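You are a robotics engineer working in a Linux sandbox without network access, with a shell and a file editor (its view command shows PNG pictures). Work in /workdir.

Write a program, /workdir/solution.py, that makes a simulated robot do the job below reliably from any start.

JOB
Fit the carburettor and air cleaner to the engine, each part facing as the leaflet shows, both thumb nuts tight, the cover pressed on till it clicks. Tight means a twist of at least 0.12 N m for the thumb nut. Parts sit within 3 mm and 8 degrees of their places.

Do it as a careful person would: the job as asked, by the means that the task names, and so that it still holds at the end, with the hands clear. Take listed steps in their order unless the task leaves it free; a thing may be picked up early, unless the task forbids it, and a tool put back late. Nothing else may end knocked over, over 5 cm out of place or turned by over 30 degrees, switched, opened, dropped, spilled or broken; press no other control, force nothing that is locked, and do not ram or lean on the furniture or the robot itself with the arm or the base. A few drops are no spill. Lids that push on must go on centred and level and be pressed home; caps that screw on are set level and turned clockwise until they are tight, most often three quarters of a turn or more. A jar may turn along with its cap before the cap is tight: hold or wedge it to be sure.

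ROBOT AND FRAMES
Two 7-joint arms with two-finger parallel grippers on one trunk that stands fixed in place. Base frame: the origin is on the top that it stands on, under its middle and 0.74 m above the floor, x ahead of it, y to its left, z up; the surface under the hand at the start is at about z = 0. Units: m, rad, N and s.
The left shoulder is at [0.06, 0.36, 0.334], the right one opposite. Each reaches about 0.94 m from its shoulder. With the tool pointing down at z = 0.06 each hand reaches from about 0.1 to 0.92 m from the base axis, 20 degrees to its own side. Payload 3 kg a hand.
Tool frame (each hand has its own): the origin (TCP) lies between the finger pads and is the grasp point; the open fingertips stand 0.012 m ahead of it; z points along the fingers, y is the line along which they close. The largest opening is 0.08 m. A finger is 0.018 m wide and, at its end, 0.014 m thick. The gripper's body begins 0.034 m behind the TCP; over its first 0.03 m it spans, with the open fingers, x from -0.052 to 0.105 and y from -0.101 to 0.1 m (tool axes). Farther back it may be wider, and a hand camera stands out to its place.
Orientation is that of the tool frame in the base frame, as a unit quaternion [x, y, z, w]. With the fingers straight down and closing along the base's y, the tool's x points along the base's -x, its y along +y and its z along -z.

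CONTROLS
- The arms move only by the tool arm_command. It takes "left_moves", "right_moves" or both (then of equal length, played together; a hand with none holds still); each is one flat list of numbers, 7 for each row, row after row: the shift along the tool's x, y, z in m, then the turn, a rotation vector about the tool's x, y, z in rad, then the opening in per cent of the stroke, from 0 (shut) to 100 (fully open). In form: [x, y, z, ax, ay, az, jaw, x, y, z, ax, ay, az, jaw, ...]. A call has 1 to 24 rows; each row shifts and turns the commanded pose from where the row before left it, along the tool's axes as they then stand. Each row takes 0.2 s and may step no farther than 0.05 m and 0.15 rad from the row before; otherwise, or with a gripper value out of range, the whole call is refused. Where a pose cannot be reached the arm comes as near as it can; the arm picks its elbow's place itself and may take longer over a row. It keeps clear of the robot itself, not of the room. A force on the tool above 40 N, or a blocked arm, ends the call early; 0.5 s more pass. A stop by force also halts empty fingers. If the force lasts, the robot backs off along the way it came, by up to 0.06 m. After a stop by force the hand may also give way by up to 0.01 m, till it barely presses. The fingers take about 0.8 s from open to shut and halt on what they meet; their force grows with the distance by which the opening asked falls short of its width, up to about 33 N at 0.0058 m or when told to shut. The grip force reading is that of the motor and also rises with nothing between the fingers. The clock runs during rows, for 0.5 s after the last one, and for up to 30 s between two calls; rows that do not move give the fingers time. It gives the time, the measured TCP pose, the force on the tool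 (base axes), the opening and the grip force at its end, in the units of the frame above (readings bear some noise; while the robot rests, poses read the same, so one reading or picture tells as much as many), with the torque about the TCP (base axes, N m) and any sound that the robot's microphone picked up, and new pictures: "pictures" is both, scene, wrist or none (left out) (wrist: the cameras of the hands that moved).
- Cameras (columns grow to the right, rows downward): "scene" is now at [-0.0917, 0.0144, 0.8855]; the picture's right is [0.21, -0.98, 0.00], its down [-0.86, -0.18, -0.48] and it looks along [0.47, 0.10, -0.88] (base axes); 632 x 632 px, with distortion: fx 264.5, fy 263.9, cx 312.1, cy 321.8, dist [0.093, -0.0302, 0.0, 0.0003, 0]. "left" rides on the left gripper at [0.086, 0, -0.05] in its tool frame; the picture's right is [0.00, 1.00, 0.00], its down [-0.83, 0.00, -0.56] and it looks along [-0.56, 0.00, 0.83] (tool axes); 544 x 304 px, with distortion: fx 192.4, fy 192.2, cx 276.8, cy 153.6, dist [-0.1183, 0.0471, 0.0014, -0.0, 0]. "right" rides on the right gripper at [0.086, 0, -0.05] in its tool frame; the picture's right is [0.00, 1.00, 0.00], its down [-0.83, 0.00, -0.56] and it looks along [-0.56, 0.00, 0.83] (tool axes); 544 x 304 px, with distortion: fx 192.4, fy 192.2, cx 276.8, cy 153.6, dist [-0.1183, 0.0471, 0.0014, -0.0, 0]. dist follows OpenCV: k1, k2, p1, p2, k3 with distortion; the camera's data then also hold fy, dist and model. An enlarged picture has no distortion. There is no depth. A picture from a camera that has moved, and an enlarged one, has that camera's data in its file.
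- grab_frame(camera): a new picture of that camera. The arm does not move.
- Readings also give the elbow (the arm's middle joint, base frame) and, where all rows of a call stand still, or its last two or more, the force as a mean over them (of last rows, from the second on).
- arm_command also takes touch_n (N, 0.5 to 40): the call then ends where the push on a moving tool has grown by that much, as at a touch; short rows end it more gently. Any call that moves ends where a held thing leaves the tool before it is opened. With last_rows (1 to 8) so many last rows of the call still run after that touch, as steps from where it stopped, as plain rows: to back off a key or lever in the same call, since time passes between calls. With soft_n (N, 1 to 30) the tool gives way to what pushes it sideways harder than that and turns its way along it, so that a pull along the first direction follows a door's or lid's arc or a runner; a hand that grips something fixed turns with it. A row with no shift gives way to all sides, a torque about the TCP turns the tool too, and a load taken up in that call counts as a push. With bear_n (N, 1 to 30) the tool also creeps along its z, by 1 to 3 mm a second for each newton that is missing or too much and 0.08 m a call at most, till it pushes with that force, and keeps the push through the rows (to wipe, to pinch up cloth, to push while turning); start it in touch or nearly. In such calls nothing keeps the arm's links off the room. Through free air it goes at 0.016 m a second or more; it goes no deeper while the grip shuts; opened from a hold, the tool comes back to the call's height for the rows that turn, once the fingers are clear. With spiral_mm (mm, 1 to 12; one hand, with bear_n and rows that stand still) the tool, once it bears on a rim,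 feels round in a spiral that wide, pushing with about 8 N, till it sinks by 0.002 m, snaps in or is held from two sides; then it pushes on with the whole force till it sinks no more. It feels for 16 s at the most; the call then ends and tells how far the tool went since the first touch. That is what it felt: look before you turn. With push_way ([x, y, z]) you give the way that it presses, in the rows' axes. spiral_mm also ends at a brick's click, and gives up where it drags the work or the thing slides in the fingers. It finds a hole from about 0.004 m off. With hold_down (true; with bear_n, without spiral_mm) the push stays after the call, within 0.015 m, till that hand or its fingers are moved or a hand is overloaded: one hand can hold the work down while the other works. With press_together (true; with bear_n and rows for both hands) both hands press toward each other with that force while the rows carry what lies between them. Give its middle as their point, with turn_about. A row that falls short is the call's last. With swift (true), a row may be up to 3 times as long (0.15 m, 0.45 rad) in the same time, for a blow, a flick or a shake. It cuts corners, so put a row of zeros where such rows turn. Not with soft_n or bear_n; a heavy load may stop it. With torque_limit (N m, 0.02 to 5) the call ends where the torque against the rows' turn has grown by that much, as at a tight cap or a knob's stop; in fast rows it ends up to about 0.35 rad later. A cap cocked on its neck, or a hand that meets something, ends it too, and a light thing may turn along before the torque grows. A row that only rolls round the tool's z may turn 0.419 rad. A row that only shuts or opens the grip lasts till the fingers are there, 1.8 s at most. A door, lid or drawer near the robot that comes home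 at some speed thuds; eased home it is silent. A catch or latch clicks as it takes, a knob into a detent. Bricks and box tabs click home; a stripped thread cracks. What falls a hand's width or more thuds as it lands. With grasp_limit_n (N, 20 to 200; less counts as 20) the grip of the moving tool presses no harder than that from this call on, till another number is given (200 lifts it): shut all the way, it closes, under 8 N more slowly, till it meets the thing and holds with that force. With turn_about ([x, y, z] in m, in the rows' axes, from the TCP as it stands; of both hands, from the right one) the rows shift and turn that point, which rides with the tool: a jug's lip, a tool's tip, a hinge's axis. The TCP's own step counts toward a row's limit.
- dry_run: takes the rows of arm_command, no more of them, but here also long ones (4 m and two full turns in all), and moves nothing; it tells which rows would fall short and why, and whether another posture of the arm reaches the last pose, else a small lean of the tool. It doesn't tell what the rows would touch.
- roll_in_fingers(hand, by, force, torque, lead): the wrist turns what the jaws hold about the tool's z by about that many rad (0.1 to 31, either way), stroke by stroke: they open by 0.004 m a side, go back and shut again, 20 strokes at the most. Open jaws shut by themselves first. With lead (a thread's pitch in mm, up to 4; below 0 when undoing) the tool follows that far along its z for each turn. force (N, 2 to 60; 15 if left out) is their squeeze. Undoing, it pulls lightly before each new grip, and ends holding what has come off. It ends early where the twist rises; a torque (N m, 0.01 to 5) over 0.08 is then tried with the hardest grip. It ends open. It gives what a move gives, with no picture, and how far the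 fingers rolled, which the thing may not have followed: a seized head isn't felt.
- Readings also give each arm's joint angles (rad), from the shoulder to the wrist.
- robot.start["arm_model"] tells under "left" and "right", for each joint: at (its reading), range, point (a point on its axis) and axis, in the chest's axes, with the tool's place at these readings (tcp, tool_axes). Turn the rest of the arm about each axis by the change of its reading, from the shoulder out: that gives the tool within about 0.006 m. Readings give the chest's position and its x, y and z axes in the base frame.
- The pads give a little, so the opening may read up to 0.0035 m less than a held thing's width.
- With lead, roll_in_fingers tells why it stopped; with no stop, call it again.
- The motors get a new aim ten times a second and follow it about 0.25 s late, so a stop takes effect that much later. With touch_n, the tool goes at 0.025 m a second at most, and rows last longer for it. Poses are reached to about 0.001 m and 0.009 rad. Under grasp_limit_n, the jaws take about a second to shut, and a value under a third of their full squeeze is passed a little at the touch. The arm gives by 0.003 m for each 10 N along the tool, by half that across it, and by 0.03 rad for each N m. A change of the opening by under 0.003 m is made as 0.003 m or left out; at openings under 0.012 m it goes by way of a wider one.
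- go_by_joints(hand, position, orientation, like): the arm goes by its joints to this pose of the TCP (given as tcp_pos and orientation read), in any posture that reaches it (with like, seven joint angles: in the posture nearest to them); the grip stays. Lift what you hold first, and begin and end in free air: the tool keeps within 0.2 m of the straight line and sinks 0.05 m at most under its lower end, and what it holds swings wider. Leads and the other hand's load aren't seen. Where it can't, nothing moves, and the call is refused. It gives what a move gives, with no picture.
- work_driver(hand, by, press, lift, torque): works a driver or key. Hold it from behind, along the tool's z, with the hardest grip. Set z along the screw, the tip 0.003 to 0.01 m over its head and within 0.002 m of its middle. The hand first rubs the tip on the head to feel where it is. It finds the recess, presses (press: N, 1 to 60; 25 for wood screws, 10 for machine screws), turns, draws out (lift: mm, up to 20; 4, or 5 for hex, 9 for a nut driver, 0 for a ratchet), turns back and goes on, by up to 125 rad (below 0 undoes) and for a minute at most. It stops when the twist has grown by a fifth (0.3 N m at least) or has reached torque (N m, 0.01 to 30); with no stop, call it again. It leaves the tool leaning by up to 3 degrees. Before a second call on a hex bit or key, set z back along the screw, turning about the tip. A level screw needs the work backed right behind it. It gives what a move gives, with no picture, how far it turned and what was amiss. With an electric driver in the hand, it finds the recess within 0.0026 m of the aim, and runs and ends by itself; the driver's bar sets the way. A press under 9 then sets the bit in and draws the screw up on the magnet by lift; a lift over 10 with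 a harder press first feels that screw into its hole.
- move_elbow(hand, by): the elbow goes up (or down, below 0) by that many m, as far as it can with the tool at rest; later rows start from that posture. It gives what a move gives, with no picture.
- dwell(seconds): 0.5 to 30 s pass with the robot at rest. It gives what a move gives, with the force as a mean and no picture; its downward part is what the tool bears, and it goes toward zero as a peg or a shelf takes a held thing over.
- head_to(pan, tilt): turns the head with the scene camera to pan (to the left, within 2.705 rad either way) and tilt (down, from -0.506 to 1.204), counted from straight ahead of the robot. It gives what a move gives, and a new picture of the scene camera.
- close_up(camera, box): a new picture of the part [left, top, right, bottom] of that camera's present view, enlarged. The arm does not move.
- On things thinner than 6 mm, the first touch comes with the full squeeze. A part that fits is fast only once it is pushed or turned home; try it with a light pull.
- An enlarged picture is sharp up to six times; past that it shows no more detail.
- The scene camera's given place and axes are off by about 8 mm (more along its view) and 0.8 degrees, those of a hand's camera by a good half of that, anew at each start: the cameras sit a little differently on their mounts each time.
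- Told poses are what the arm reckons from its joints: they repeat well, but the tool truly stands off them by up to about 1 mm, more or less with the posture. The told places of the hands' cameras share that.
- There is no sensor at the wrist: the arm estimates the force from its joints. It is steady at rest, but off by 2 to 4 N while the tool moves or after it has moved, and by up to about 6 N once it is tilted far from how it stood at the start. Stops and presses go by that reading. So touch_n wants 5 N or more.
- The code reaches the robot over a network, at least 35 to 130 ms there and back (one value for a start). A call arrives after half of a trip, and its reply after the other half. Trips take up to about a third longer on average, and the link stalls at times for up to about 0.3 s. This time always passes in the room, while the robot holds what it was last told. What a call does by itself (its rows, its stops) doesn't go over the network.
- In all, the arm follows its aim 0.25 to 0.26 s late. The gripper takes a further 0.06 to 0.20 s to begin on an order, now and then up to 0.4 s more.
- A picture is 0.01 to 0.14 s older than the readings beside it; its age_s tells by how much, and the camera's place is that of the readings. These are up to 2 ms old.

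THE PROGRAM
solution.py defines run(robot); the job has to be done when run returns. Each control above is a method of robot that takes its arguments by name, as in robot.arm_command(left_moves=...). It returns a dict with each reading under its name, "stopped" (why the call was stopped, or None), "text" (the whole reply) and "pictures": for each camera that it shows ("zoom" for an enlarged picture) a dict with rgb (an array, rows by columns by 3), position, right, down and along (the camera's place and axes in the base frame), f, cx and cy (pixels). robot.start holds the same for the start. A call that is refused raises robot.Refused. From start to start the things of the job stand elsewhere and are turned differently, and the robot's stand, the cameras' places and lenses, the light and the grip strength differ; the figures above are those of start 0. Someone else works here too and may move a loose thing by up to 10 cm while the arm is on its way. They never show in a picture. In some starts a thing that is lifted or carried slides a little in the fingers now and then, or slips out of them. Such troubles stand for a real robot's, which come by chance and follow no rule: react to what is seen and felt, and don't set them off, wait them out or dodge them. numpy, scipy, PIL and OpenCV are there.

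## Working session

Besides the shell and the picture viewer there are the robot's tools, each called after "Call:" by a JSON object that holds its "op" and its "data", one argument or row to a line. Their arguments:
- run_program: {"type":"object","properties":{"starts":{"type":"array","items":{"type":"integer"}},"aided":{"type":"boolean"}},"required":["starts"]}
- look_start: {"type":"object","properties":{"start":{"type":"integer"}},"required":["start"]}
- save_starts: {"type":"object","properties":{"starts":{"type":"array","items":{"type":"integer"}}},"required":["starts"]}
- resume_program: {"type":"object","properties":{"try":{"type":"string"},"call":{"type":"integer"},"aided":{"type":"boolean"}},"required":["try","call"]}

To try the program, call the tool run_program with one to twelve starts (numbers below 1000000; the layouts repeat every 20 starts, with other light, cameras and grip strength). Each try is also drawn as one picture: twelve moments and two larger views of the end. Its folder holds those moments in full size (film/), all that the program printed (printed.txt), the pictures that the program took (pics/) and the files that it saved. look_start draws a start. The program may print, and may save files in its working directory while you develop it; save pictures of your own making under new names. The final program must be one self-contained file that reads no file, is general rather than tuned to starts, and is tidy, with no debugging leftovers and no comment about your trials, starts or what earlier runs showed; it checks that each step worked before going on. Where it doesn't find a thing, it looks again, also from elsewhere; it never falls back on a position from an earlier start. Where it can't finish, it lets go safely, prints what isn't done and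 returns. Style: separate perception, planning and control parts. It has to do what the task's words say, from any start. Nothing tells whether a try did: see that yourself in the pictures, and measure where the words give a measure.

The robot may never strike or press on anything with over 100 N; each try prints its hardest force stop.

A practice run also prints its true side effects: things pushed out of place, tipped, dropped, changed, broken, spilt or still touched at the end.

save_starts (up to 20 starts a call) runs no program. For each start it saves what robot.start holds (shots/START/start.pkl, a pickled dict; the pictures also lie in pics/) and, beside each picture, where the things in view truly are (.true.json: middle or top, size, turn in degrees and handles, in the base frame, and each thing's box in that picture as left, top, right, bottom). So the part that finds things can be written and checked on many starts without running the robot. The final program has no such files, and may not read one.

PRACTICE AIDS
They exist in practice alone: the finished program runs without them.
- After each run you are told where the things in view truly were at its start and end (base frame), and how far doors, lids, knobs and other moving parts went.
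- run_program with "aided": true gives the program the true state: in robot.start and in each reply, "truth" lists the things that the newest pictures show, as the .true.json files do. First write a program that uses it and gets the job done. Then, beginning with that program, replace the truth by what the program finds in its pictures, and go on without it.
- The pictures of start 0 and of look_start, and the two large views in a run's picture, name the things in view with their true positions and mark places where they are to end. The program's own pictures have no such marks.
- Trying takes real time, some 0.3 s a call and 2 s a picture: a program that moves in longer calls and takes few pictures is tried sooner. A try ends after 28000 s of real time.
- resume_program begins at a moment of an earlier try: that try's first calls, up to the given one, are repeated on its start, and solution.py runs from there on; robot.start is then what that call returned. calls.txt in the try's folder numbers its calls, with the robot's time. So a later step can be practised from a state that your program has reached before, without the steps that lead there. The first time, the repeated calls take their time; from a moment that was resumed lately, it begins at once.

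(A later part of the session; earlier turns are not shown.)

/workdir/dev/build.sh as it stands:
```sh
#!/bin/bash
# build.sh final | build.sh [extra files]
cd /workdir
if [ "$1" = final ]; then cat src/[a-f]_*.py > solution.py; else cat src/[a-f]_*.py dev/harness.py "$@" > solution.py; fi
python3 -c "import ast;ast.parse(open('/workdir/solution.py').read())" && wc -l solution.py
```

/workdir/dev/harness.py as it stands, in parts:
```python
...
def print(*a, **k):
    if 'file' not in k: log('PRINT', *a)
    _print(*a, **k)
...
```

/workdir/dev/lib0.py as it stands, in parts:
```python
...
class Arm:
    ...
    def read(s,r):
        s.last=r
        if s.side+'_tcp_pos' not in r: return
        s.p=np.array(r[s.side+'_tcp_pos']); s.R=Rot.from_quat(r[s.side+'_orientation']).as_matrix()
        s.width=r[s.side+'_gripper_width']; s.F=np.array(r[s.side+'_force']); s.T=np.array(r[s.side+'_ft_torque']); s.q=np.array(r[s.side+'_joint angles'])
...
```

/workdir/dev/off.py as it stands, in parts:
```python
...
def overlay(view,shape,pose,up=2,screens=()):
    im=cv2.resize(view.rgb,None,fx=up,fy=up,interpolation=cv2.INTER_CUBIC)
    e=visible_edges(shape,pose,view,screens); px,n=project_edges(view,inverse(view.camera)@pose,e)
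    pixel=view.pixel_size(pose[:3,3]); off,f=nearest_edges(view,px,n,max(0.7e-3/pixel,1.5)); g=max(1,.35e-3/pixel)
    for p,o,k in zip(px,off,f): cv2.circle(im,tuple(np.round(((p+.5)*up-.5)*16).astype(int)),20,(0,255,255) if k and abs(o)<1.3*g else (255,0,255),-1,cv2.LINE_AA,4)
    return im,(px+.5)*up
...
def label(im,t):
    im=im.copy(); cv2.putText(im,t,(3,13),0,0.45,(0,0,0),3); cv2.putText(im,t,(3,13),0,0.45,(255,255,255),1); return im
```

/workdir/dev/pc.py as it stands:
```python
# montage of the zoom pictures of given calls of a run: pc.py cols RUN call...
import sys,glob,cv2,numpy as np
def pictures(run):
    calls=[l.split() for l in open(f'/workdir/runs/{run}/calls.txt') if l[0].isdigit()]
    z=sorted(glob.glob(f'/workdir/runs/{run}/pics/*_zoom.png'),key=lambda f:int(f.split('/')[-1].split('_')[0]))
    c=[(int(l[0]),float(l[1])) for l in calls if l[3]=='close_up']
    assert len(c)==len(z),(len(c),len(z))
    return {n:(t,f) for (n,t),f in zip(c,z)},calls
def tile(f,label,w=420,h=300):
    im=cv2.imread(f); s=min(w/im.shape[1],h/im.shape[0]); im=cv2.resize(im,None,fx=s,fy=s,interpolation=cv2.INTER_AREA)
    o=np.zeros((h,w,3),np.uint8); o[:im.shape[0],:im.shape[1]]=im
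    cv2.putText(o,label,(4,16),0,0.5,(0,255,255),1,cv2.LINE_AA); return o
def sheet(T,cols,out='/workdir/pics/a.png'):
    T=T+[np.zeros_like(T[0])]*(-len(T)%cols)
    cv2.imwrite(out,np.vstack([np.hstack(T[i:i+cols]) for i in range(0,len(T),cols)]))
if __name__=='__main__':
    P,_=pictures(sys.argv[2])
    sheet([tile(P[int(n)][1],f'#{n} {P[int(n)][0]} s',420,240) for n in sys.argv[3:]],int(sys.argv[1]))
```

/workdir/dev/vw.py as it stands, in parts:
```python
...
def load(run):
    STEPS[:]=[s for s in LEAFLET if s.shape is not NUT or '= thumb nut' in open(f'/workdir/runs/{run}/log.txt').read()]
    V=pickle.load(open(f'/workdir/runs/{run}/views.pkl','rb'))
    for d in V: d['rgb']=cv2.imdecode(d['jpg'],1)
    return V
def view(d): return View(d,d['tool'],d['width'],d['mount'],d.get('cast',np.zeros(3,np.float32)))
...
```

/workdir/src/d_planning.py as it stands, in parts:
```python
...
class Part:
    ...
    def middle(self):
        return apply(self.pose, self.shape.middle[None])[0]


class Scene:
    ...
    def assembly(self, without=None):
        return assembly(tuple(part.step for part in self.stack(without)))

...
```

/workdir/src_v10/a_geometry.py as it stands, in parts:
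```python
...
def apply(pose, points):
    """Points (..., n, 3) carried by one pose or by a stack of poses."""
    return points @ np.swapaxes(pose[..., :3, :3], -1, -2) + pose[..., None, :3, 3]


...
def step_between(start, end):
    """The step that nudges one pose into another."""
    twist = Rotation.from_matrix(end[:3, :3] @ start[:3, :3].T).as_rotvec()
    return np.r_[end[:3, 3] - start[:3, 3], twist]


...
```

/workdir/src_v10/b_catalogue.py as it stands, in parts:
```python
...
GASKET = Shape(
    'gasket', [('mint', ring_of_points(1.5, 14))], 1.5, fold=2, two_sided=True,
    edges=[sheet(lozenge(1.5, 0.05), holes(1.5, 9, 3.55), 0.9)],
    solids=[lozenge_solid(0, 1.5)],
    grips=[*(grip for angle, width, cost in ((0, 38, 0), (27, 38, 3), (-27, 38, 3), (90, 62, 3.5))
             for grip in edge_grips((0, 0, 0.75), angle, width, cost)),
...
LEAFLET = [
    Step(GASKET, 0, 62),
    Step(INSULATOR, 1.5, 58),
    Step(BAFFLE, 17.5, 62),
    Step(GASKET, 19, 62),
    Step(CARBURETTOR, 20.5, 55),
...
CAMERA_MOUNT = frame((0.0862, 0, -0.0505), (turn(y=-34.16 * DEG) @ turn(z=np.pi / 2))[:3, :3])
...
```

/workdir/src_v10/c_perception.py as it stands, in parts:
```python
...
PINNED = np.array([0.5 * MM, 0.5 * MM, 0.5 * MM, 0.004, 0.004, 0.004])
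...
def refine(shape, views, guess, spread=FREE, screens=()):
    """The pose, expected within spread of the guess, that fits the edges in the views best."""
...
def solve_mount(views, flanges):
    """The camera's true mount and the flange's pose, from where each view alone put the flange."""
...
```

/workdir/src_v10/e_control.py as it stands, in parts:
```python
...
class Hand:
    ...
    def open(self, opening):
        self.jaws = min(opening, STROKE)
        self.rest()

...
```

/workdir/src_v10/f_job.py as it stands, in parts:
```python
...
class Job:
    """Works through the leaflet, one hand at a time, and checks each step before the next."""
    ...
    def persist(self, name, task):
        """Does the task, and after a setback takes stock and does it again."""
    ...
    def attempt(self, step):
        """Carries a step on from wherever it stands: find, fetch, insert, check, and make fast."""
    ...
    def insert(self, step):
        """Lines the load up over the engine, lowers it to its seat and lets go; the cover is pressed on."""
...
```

View /workdir/pics/a.png

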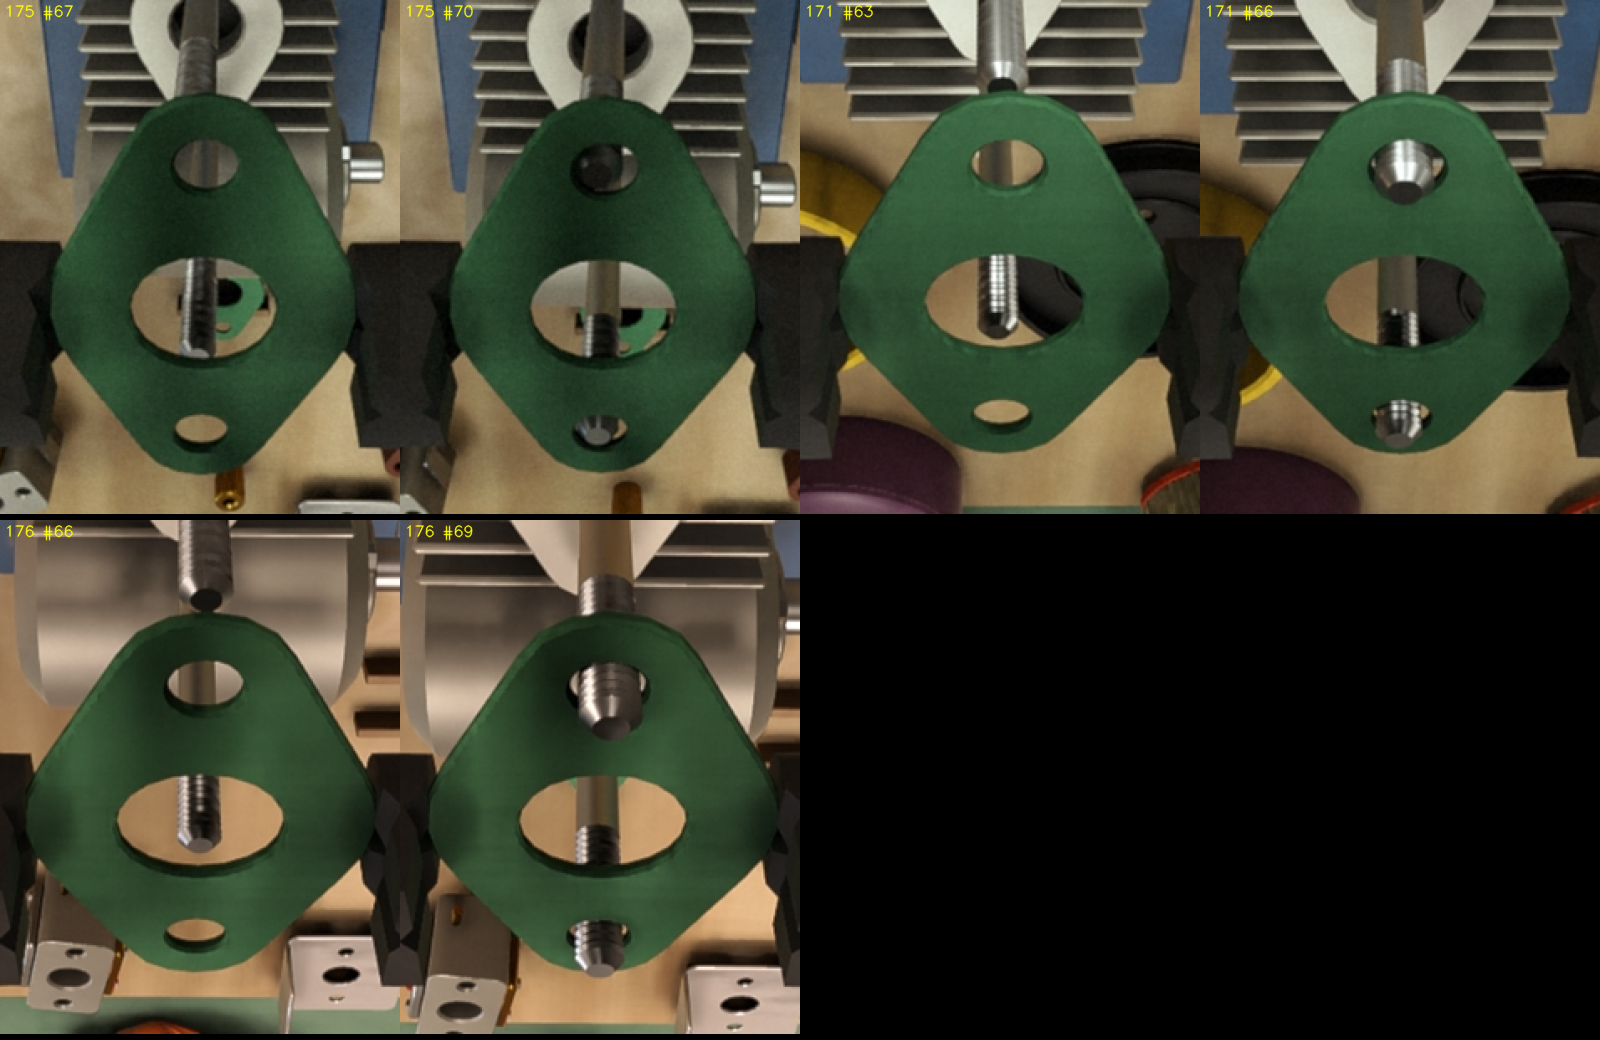

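Call:
{"op": "resume_program", "data": {
  "try": "039_start175",
  "call": 69,
  "aided": true
}}

```text
start 175: the program ran to its end; ended at 74 s after 2 calls; force stops 0; side effects: ca gasket0 is still touched; ca gasket0 does not stay where it was left; picture: runs/040_start175/film.png
truly, at the start (base frame, m): intake gasket middle [0.29, 0.225, 0.02], turned -90.0 degrees; insulator block middle [0.259, 0.327, 0.018], turned 37.0 degrees; baffle plate middle [0.299, 0.415, 0.031], turned -90.0 degrees; intake gasket middle [0.37, 0.225, 0.02], turned -90.0 degrees; new carburettor middle [0.488, 0.348, 0.027], turned -156.0 degrees; filter base middle [0.437, -0.145, 0.017], turned -90.0 degrees; pleated element middle [0.463, -0.307, 0.026], turned -172.0 degrees; pre-filter sleeve middle [0.288, -0.14, 0.025], turned -90.0 degrees; thumb nut middle [0.366, 0.37, 0.019], turned 46.0 degrees; thumb nut middle [0.247, 0.028, 0.019], turned -79.0 degrees; filter cover middle [0.238, -0.366, 0.034], turned 91.0 degrees; intake leaflet middle [0.64, 0.034, 0.133], turned -91.0 degrees; short engine middle [0.375, 0.055, 0.09], turned -90.0 degrees; intake kit board middle [0.375, 0.05, 0.01], turned -90.0 degrees
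truly, at the end (base frame, m): intake gasket middle [0.374, 0.049, 0.169], turned -91.0 degrees; insulator block middle [0.259, 0.327, 0.018], turned 37.0 degrees; baffle plate middle [0.299, 0.415, 0.031], turned -90.0 degrees; intake gasket middle [0.37, 0.225, 0.02], turned -90.0 degrees; new carburettor middle [0.488, 0.348, 0.027], turned -156.0 degrees; filter base middle [0.437, -0.145, 0.017], turned -90.0 degrees; pleated element middle [0.463, -0.307, 0.026], turned -172.0 degrees; pre-filter sleeve middle [0.288, -0.14, 0.025], turned -90.0 degrees; thumb nut middle [0.366, 0.37, 0.019], turned 46.0 degrees; thumb nut middle [0.247, 0.028, 0.019], turned -79.0 degrees; filter cover middle [0.238, -0.366, 0.034], turned 91.0 degrees; short engine middle [0.375, 0.055, 0.09], turned -90.0 degrees; intake kit board middle [0.375, 0.05, 0.01], turned -90.0 degrees; intake leaflet middle [0.64, 0.034, 0.133], turned -91.0 degrees; towel middle [0.338, 0.604, 0.022], its own corners [[0.307, 0.686, 0.003], [0.23, 0.609, 0.008], [0.449, 0.548, 0.003], [0.395, 0.674, 0.021]], 25% lying open
left [0.3001, 0.6602, 0.38] [-0.434, 0.901, 0.001, 0.0] 0.08
right [0.3739, 0.0511, 0.1737] [0.706, -0.701, 0.076, 0.069] 0.0368
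intake gasket [0.374, 0.049, 0.169] 1 -91.0
intake gasket [0.37, 0.225, 0.02] 0 -90.0
filter cover [0.238, -0.366, 0.034] 6 91.0
short engine [0.375, 0.055, 0.09] 0 -90.0
intake gasket [0.374, 0.049, 0.169] 1 -91.0
intake gasket [0.37, 0.225, 0.02] 0 -90.0
filter cover [0.238, -0.366, 0.034] 6 91.0
short engine [0.375, 0.055, 0.09] 0 -90.0
```

```bash
cd /workdir; cat > dev/x17.py <<'E'
def _run(robot):
    job = Job(robot); job.persist('engine', job.survey)
    try: job.attempt(LEAFLET[0])
    except Setback as e: print(e)
E
dev/build.sh dev/x17.py; python3 - <<'E'
import sys; sys.path.insert(0,'/workdir/dev')
from pc import *
P,calls=pictures('039_start173')
ks=[k for k in P if P[k][0]>600]
print(len(ks), [(k,P[k][0]) for k in ks[:40]])
sheet([tile(P[k][1],f'#{k} {P[k][0]} s',400,240) for k in ks[:24]],4)
E
```

```text
2019 solution.py
65 [(399, 601.1), (403, 605.9), (405, 609.4), (415, 623.7), (416, 623.9), (421, 632.9), (425, 642.4), (426, 642.6), (431, 650.9), (435, 659.4), (436, 659.5), (440, 665.5), (443, 671.6), (444, 671.8), (449, 680.3), (451, 683.2), (456, 692.6), (457, 692.8), (461, 699.7), (466, 705.9), (468, 709.2), (472, 716.3), (473, 716.5), (478, 724.8), (482, 733.5), (483, 733.7), (488, 742.4), (492, 751.4), (493, 751.5), (497, 757.9), (499, 760.9), (503, 768.1), (504, 768.3), (509, 776.9), (513, 785.5), (514, 785.7), (518, 792.9), (524, 805.7), (526, 808.8), (536, 822.2)]
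```

View /workdir/pics/a.png

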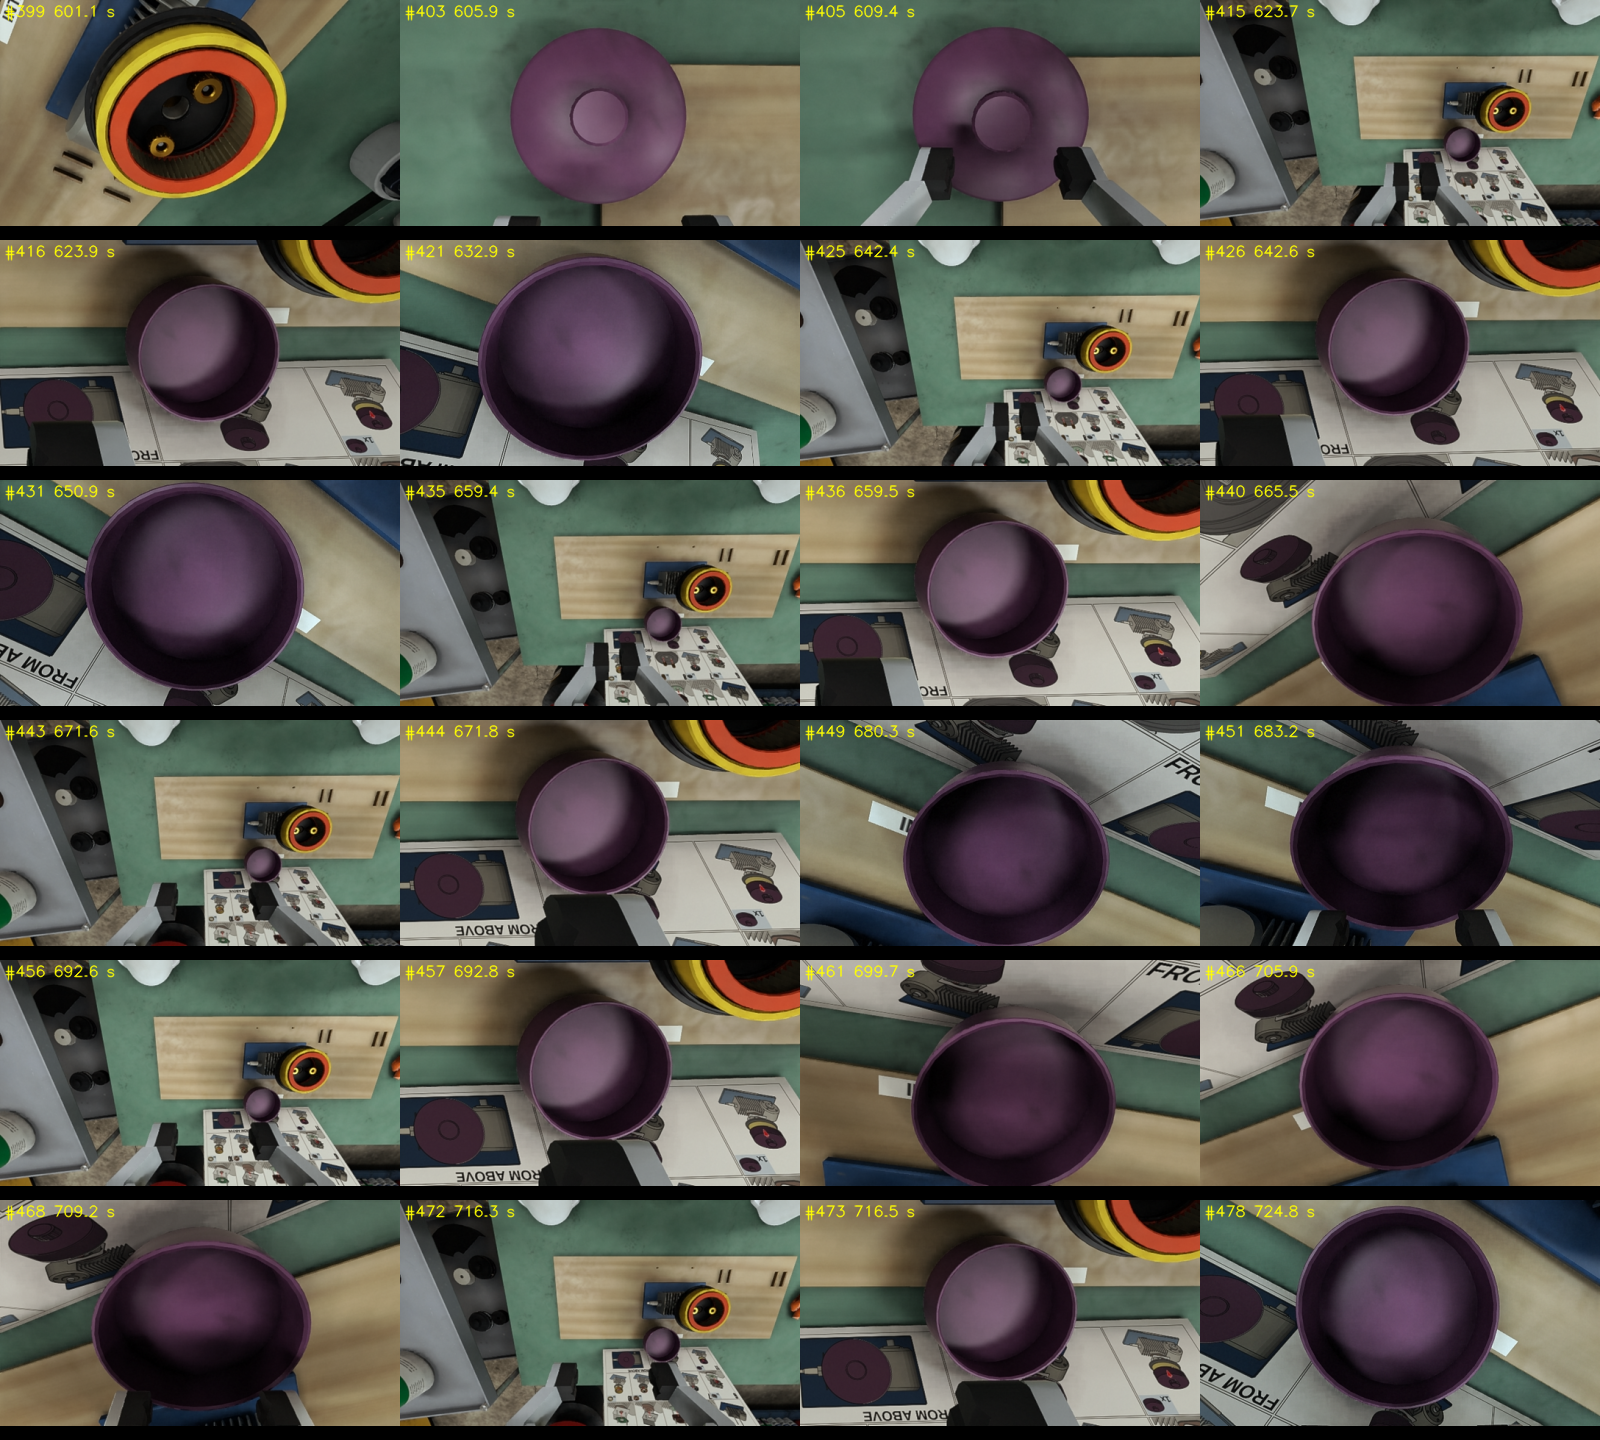

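Call:
{"op": "run_program", "data": {
  "starts": [175],
  "aided": true
}}

```text
start 175: the program ran to its end; ended at 81 s after 74 calls; force stops 0; side effects: none; picture: runs/041_start175/film.png
truly, at the start (base frame, m): intake gasket middle [0.29, 0.225, 0.02], turned -90.0 degrees; insulator block middle [0.259, 0.327, 0.018], turned 37.0 degrees; baffle plate middle [0.299, 0.415, 0.031], turned -90.0 degrees; intake gasket middle [0.37, 0.225, 0.02], turned -90.0 degrees; new carburettor middle [0.488, 0.348, 0.027], turned -156.0 degrees; filter base middle [0.437, -0.145, 0.017], turned -90.0 degrees; pleated element middle [0.463, -0.307, 0.026], turned -172.0 degrees; pre-filter sleeve middle [0.288, -0.14, 0.025], turned -90.0 degrees; thumb nut middle [0.366, 0.37, 0.019], turned 46.0 degrees; thumb nut middle [0.247, 0.028, 0.019], turned -79.0 degrees; filter cover middle [0.238, -0.366, 0.034], turned 91.0 degrees; intake leaflet middle [0.64, 0.034, 0.133], turned -91.0 degrees; short engine middle [0.375, 0.055, 0.09], turned -90.0 degrees; intake kit board middle [0.375, 0.05, 0.01], turned -90.0 degrees
truly, at the end (base frame, m): intake gasket middle [0.375, 0.049, 0.099], turned -90.0 degrees; insulator block middle [0.259, 0.327, 0.018], turned 37.0 degrees; baffle plate middle [0.299, 0.415, 0.031], turned -90.0 degrees; intake gasket middle [0.37, 0.225, 0.02], turned -90.0 degrees; new carburettor middle [0.488, 0.348, 0.027], turned -156.0 degrees; filter base middle [0.437, -0.145, 0.017], turned -90.0 degrees; pleated element middle [0.463, -0.307, 0.026], turned -172.0 degrees; pre-filter sleeve middle [0.288, -0.14, 0.025], turned -90.0 degrees; thumb nut middle [0.366, 0.37, 0.019], turned 46.0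 degrees; thumb nut middle [0.247, 0.028, 0.019], turned -79.0 degrees; filter cover middle [0.238, -0.366, 0.034], turned 91.0 degrees; short engine middle [0.375, 0.055, 0.09], turned -90.0 degrees; intake kit board middle [0.375, 0.05, 0.01], turned -90.0 degrees; intake leaflet middle [0.64, 0.034, 0.133], turned -91.0 degrees; towel middle [0.338, 0.604, 0.022], its own corners [[0.307, 0.686, 0.003], [0.23, 0.609, 0.008], [0.449, 0.548, 0.003], [0.395, 0.674, 0.021]], 25% lying open
```

```bash
cd /workdir; grep -n "MOUNT" runs/041_start175/log.txt | cut -c1-200; sed -n '/PLAN gasket/,$p' runs/041_start175/log.txt | sed 's/q \[[^]]*\]//' | cut -c1-190; grep -n "^CLAMPED\|^STANDING\|^UPRIGHT\|^LOOSE\|^FREE" src/c_perception.py; sed -n '/^def refine/,/^def match/p' src/c_perception.py
```

```text
17:  21.5 MOUNT [ -8.7  -1.2  12.7  -6.    7.4 -14.8] flange [375.1  49.3  97.8] yaw -89.97 support% [85.5 82.9 79.2 81.7 79.4]
40:  45.2 MOUNT [-1.6 -2.2 -5.2  0.5 -6.4 -9.6] flange [374.8  49.9  98.2] yaw -89.94 support% [100.   90.1  94.6  91.2  93.5]
  47.4 PLAN gasket right angle 0 relpitch 0 tilt 0 cost 1.81 [ 1.2  0.3 -0.1  1.8  0.   1.1 -0.4]
  52.0 #49 l go_ 0  p [299.9 660.2 379.9] F [ 0.5 -1.8  0.7] w 80.0 g 0  
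  56.3 #50 r go_ 0  p [301.3 217.4 300.3] F [ 1.  -0.8  1.6] w 80.0 g 0  
  58.0 #52 r arm 5  p [291.7 223.2 104.4] F [ 0.1 -0.6  1. ] w 54.1 g 0  
  58.0    v32 close_in track gasket sup 0.96 col 0.99 [290.3 226.   19.7] tilt 0.0 yaw 91.0 ERR [ 0.3  1.  -0.3] true tilt 0 yaw -90.0
  60.9 #54 r arm 11 {'touch_n': 11.0} p [290.9 226.5  51.2] F [-0.2 -1.4  2.2] w 54.1 g 0  
  60.9    v33 close_in track gasket sup 0.90 col 0.98 [290.7 226.5  19.8] tilt 0.0 yaw 90.9 ERR [ 0.7  1.5 -0.2] true tilt 0 yaw -90.0
  60.9    v33 <genexpr> refine gasket sup 0.91 col 0.98 [290.6 225.7  20.6] tilt 1.0 yaw 91.0 ERR [0.6 0.7 0.6] true tilt 0 yaw -90.0
  60.9    v33 <genexpr> refine gasket sup 0.91 col 0.98 [290.6 225.7  20.6] tilt 1.0 yaw 91.0 ERR [0.6 0.7 0.6] true tilt 0 yaw -90.0
  60.9    v33 close_in settle gasket sup 0.91 col 0.98 [290.6 225.7  20.6] tilt 1.0 yaw 91.0 ERR [0.6 0.7 0.6] true tilt 0 yaw -90.0
  61.9 #56 r arm 1  p [290.8 226.7  46.5] F [-1.4 -1.1  1.5] w 54.1 g 0  
  63.3 #57 r arm 4 {'touch_n': 7.0} p [291.3 226.1  27.6] F [-0.5  0.4  2.8] w 54.1 g 0  
  65.3 #58 r arm 2 {'grasp_limit_n': 20.0} p [290.7 226.   27.3] F [-0.9  0.3  0.9] w 36.8 g 18  
  66.1 #59 r arm 1  p [290.8 226.3  39.2] F [0.1 2.7 0.3] w 36.8 g 18  
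  68.1 #60 r arm 7  p [301.5 217.5 300.2] F [ 0.5  0.9 -0.6] w 36.8 g 18  
  69.7 #61 r go_ 0  p [374.8  53.4 237.2] F [-0.2  1.1  1. ] w 36.8 g 18  
  69.7    v34 sight_load refine gasket sup 1.00 col 0.89 [376.4  53.8 230.1] tilt 0.6 yaw 89.9 ERR [1.4 0.8 0.1] true tilt 1 yaw -91.0
  69.7    v34 sight_load match gasket sup 1.00 col 0.89 [376.4  53.8 230.1] tilt 0.7 yaw 89.9 ERR [1.4 0.8 0.1] true tilt 1 yaw -91.0
  69.7    v35 sight_engine match engine sup 0.93 col 0.82 [375.6  49.8  97.5] tilt 0.0 yaw -89.3 ERR [ 0.6 -0.2 -0.5] true tilt 0 yaw -90.0
  71.5 #65 r arm 4  p [373.8  49.2 186.9] F [-1.1  0.9  2.4] w 36.8 g 18  
  71.5    v36 sight_load refine gasket sup 1.00 col 0.88 [375.4  49.6 179.8] tilt 0.3 yaw 90.4 ERR [ 1.4  1.6 -0.2] true tilt 1 yaw -90.0
  71.5    v36 sight_load match gasket sup 1.00 col 0.88 [375.4  49.6 179.8] tilt 0.3 yaw 90.4 ERR [ 1.4  1.6 -0.2] true tilt 1 yaw -90.0
  71.5    v36 sight_load refine gasket sup 1.00 col 0.88 [375.4  49.6 179.8] tilt 0.3 yaw 90.5 ERR [ 1.4  1.6 -0.2] true tilt 1 yaw -90.0
  72.5 #67 r arm 1  p [373.6  49.4 183.3] F [-2.2  0.5  1.1] w 36.8 g 18  
  74.1 #68 r arm 5 {'touch_n': 11.0} p [374.   50.1 174.2] F [1.1 1.7 4.5] w 36.8 g 18  
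  74.1    v37 sight_load refine gasket sup 0.99 col 0.88 [375.6  50.7 166.9] tilt 4.1 yaw 90.5 ERR [ 0.6  1.7 -0.1] true tilt 4 yaw -90.0
  74.1    v37 sight_load match gasket sup 0.80 col 0.90 [375.6  51.  167.7] tilt 2.3 yaw 90.3 ERR [0.6 2.  0.7] true tilt 4 yaw -90.0
  77.5 #70 r arm 13 {'touch_n': 11.0} p [374.2  50.2 111.8] F [3.9 3.2 1.3] w 36.1 g 18  
  78.7 #71 r arm 2  p [373.1  49.2 110.9] F [1.8 0.6 0.7] w 46.0 g 0  
  80.5 #72 r arm 6  p [373.4  48.7 214.2] F [-0.3  0.9  1.5] w 46.0 g 0  
  81.3 #73 r arm 1  p [373.7  48.9 244.3] F [-0.5  0.3 -0.6] w 46.0 g 0  
  81.3    v38 <genexpr> refine gasket sup 0.96 col 0.79 [375.3  49.2  98.1] tilt 0.7 yaw -89.5 ERR [ 0.3  0.2 -0.9] true tilt 0 yaw -90.0
  81.3    v38 <genexpr> refine gasket sup 0.97 col 0.79 [375.3  49.1  98.4] tilt 0.7 yaw -89.5 ERR [ 0.3  0.1 -0.6] true tilt 0 yaw -90.0
  81.3 END cpu 5.2 real 126
152:FREE = np.array([5 * MM, 5 * MM, 5 * MM, 0.15, 0.15, 0.15])
154:UPRIGHT = np.array([8 * MM, 8 * MM, 8 * MM, 0.012, 0.012, 0.1])
156:STANDING = np.array([5 * MM, 5 * MM, 0.3 * MM, 1e-4, 1e-4, 0.1])
158:CLAMPED = np.array([0.25 * MM, 0.25 * MM, 0.4 * MM, 0.01, 0.01, 0.01])
def refine(shape, views, guess, spread=FREE, screens=()):
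    """The pose, expected within spread of the guess, that fits the edges in the views best."""
    centred, x = guess @ frame(shape.middle), np.zeros(6)
    probes = np.vstack([np.zeros(6), np.eye(6) * 1e-5])
    seen = [(view, visible_edges(shape, guess, view, screens)) for view in views]
    if any(len(edges) < 12 for _, edges in seen):
        return Sighting(shape, guess)
    for reach in REACHES:
        poses = np.array([nudged(centred, x + probe) for probe in probes]) @ frame(-shape.middle)
        errors, rates, supports = zip(*(edge_errors(*entry, poses, reach) for entry in seen))
        errors, rates, step = np.concatenate(errors), np.vstack(rates) * 1e5, np.zeros(6)
        worth = min(1.0, VIEW_WORTH * len(views) / max(len(errors), 1))
        for width in np.geomspace(max(reach / (0.5 * MM), 1.0), 0.7, 4):
            weighted = worth * rates.T / (1 + ((errors - rates @ step) / width) ** 2)
            step = np.linalg.solve(weighted @ rates + np.diag(spread ** -2),
                                   weighted @ errors - x * spread ** -2)
        x = x + step
    pose = nudged(centred, x) @ frame(-shape.middle)
    return Sighting(shape, pose, min(supports), colour_agreement(shape, views[-1], pose))


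def solve_mount(views, flanges):
    """The camera's true mount and the flange's pose, from where each view alone put the flange."""
    points = ENGINE.edges[::6, :3]
    first = levelled(flanges[0], FLANGE_Z)
    seen = [view.project(apply(inverse(view.camera) @ nearest_twin(ENGINE, flange, first), points))
            for view, flange in zip(views, flanges)]
    sizes = [view.pixel_size(first[:3, 3]) for view in views]
    spread = np.array([8 * MM] * 3 + [0.02] * 3 + [0.03, 0.03, 0.5 * MM, 0.002, 0.002, 0.1])

    def errors(x):
        mount, flange = nudged(CAMERA_MOUNT, x[:6]), nudged(first, x[6:])
        return [(view.project(apply(inverse(view.tool @ mount) @ flange, points)) - pixels) * size
                for view, pixels, size in zip(views, seen, sizes)]

    x = least_squares(lambda x: np.r_[np.ravel(errors(x)) / (0.8 * MM), x / spread],
                      np.zeros(12), x_scale=spread).x
    return nudged(CAMERA_MOUNT, x[:6]), nudged(first, x[6:])


def find_mount(shape, views, flanges):
    """Solves for the mount, each time after fitting the views afresh from the last result."""
    for _ in range(2):
        mount, flange = solve_mount(views, flanges)
        for view in views:
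            view.mount = mount
        flanges = [refine(shape, [view], flange, PINNED).pose for view in views]
    return solve_mount(views, flanges)


def match(shape, view, guesses, slack, spread=FREE, screens=(), tries=3):
```

```bash
cd /workdir && grep -h MOUNT runs/0{27,28,29,32,38}_start*/log.txt | sed 's/.*support% \[//; s/\]//' | awk '{s=0;for(i=1;i<=NF;i++)s+=$i; printf "%.0f\n", s/NF}' | sort -n | uniq -c | tr '\n' ';'; echo; head -18 runs/041_start175/log.txt | grep "calibrate\|find_engine" | cut -c1-150; cat > dev/t43.py <<'E'
exec(open('/workdir/dev/vw.py').read().split("if __name__")[0])
V=load('041_start175'); C=[d for d in V if d['tag']=='calibrate' and d['side']=='right']
views=[view(d) for d in C]; fl=[d['fits'][0][1] for d in C]; shape=assembly(())
held=[d for d in V if d['tag']=='sight_load']
def test(mount):
    out=[]
    for d in held[:2]:
        v=view(d); v.mount=mount; p=refine(GASKET,[v],d['fits'][0][1]).pose; t=min((t for t in d['truth'] if t['name']=='intake gasket'),key=lambda t:np.linalg.norm(p[:3,3]-t['centre']))
        out.append((apply(p,GASKET.middle[None])[0]-t['centre'])*1000)
    return np.mean(out,0)
for k in range(7):
    mount,flange=solve_mount(views,fl)
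    for v in views: v.mount=mount
    S=[refine(shape,[v],flange,PINNED) for v in views]; fl=[s.pose for s in S]
    print(k,step_between(CAMERA_MOUNT,mount)*1000,flange[:3,3]*1000,np.array([refine(shape,[v],flange,PINNED/100).support for v in views]),'held err',test(mount))
tile([label(cv2.resize(overlay(v,shape,flange,2)[0],(800,450)),str(i)) for i,v in enumerate(views)],2)
E
python3 dev/t43.py; grep -n "^PINNED\|^REACHES\|^VIEW_WORTH" src/c_perception.py
```

```text
      1 83;      1 85;      1 87;      2 88;      1 89;      3 90;      1 91;      5 92;     21 93;     30 94;     23 95;     21 96;      8 97;      2 98;
   6.1    v1 find_engine identify engine sup 0.98 col 0.94 [376.1  46.1 113.3] tilt 0.0 yaw 89.5 ERR [ 1.1 -3.9 15.3] true tilt 0 yaw -90.0
   6.1    v1 find_engine match engine sup 0.98 col 0.94 [376.1  46.1 114.2] tilt 0.3 yaw 89.6 ERR [ 1.1 -3.9 16.2] true tilt 0 yaw -90.0
   8.2    v3 calibrate match engine sup 0.99 col 0.94 [376.   47.  112.8] tilt 0.2 yaw -90.5 ERR [ 1.  -3.  14.8] true tilt 0 yaw -90.0
  11.9    v4 calibrate match engine sup 0.78 col 0.88 [370.9  49.8 105.5] tilt 1.3 yaw -92.7 ERR [-4.1 -0.2  7.5] true tilt 0 yaw -90.0
  14.8    v5 calibrate match engine sup 0.78 col 0.85 [372.3  43.6 106.5] tilt 0.8 yaw -89.6 ERR [-2.7 -6.4  8.5] true tilt 0 yaw -90.0
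  18.3    v6 calibrate match engine sup 0.93 col 0.81 [381.2  48.4 108.9] tilt 0.7 yaw -91.1 ERR [ 6.2 -1.6 10.9] true tilt 0 yaw -90.0
  21.5    v7 calibrate match engine sup 0.85 col 0.84 [377.5  48.3 109. ] tilt 0.9 yaw -90.1 ERR [ 2.5 -1.7 11. ] true tilt 0 yaw -90.0
0 [ -8.68  -0.69  10.67  -5.12   9.07 -12.76] [375.01  49.53  97.75] [0.74 0.58 0.72 0.72 0.6 ] held err [1.14 1.04 1.85]
1 [ -8.83  -1.07  12.17  -5.61   8.22 -14.31] [375.18  49.37  97.83] [0.89 0.84 0.78 0.83 0.81] held err [1.39 1.23 0.42]
2 [ -8.74  -1.16  12.7   -5.96   7.39 -14.8 ] [375.12  49.35  97.83] [0.88 0.87 0.8  0.86 0.84] held err [ 1.42  1.17 -0.04]
3 [ -8.72  -1.18  12.87  -6.08   7.12 -14.9 ] [375.1   49.34  97.8 ] [0.87 0.87 0.79 0.87 0.85] held err [ 1.43  1.17 -0.19]
4 [ -8.71  -1.19  12.93  -6.13   7.01 -14.93] [375.1   49.34  97.79] [0.87 0.87 0.79 0.87 0.85] held err [ 1.43  1.16 -0.24]
5 [ -8.71  -1.19  12.94  -6.13   7.   -14.93] [375.1   49.33  97.79] [0.87 0.87 0.78 0.87 0.85] held err [ 1.44  1.16 -0.25]
6 [ -8.72  -1.19  12.94  -6.13   7.02 -14.93] [375.1   49.33  97.79] [0.87 0.87 0.78 0.87 0.85] held err [ 1.44  1.16 -0.25]
155:PINNED = np.array([0.5 * MM, 0.5 * MM, 0.5 * MM, 0.004, 0.004, 0.004])
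162:REACHES = np.array([2.5, 2, 1.4, 1, 0.7, 0.7]) * MM     # of the search for edges, round after round
163:VIEW_WORTH = 40             # the edges in a view err together, so they count as this many at most
```

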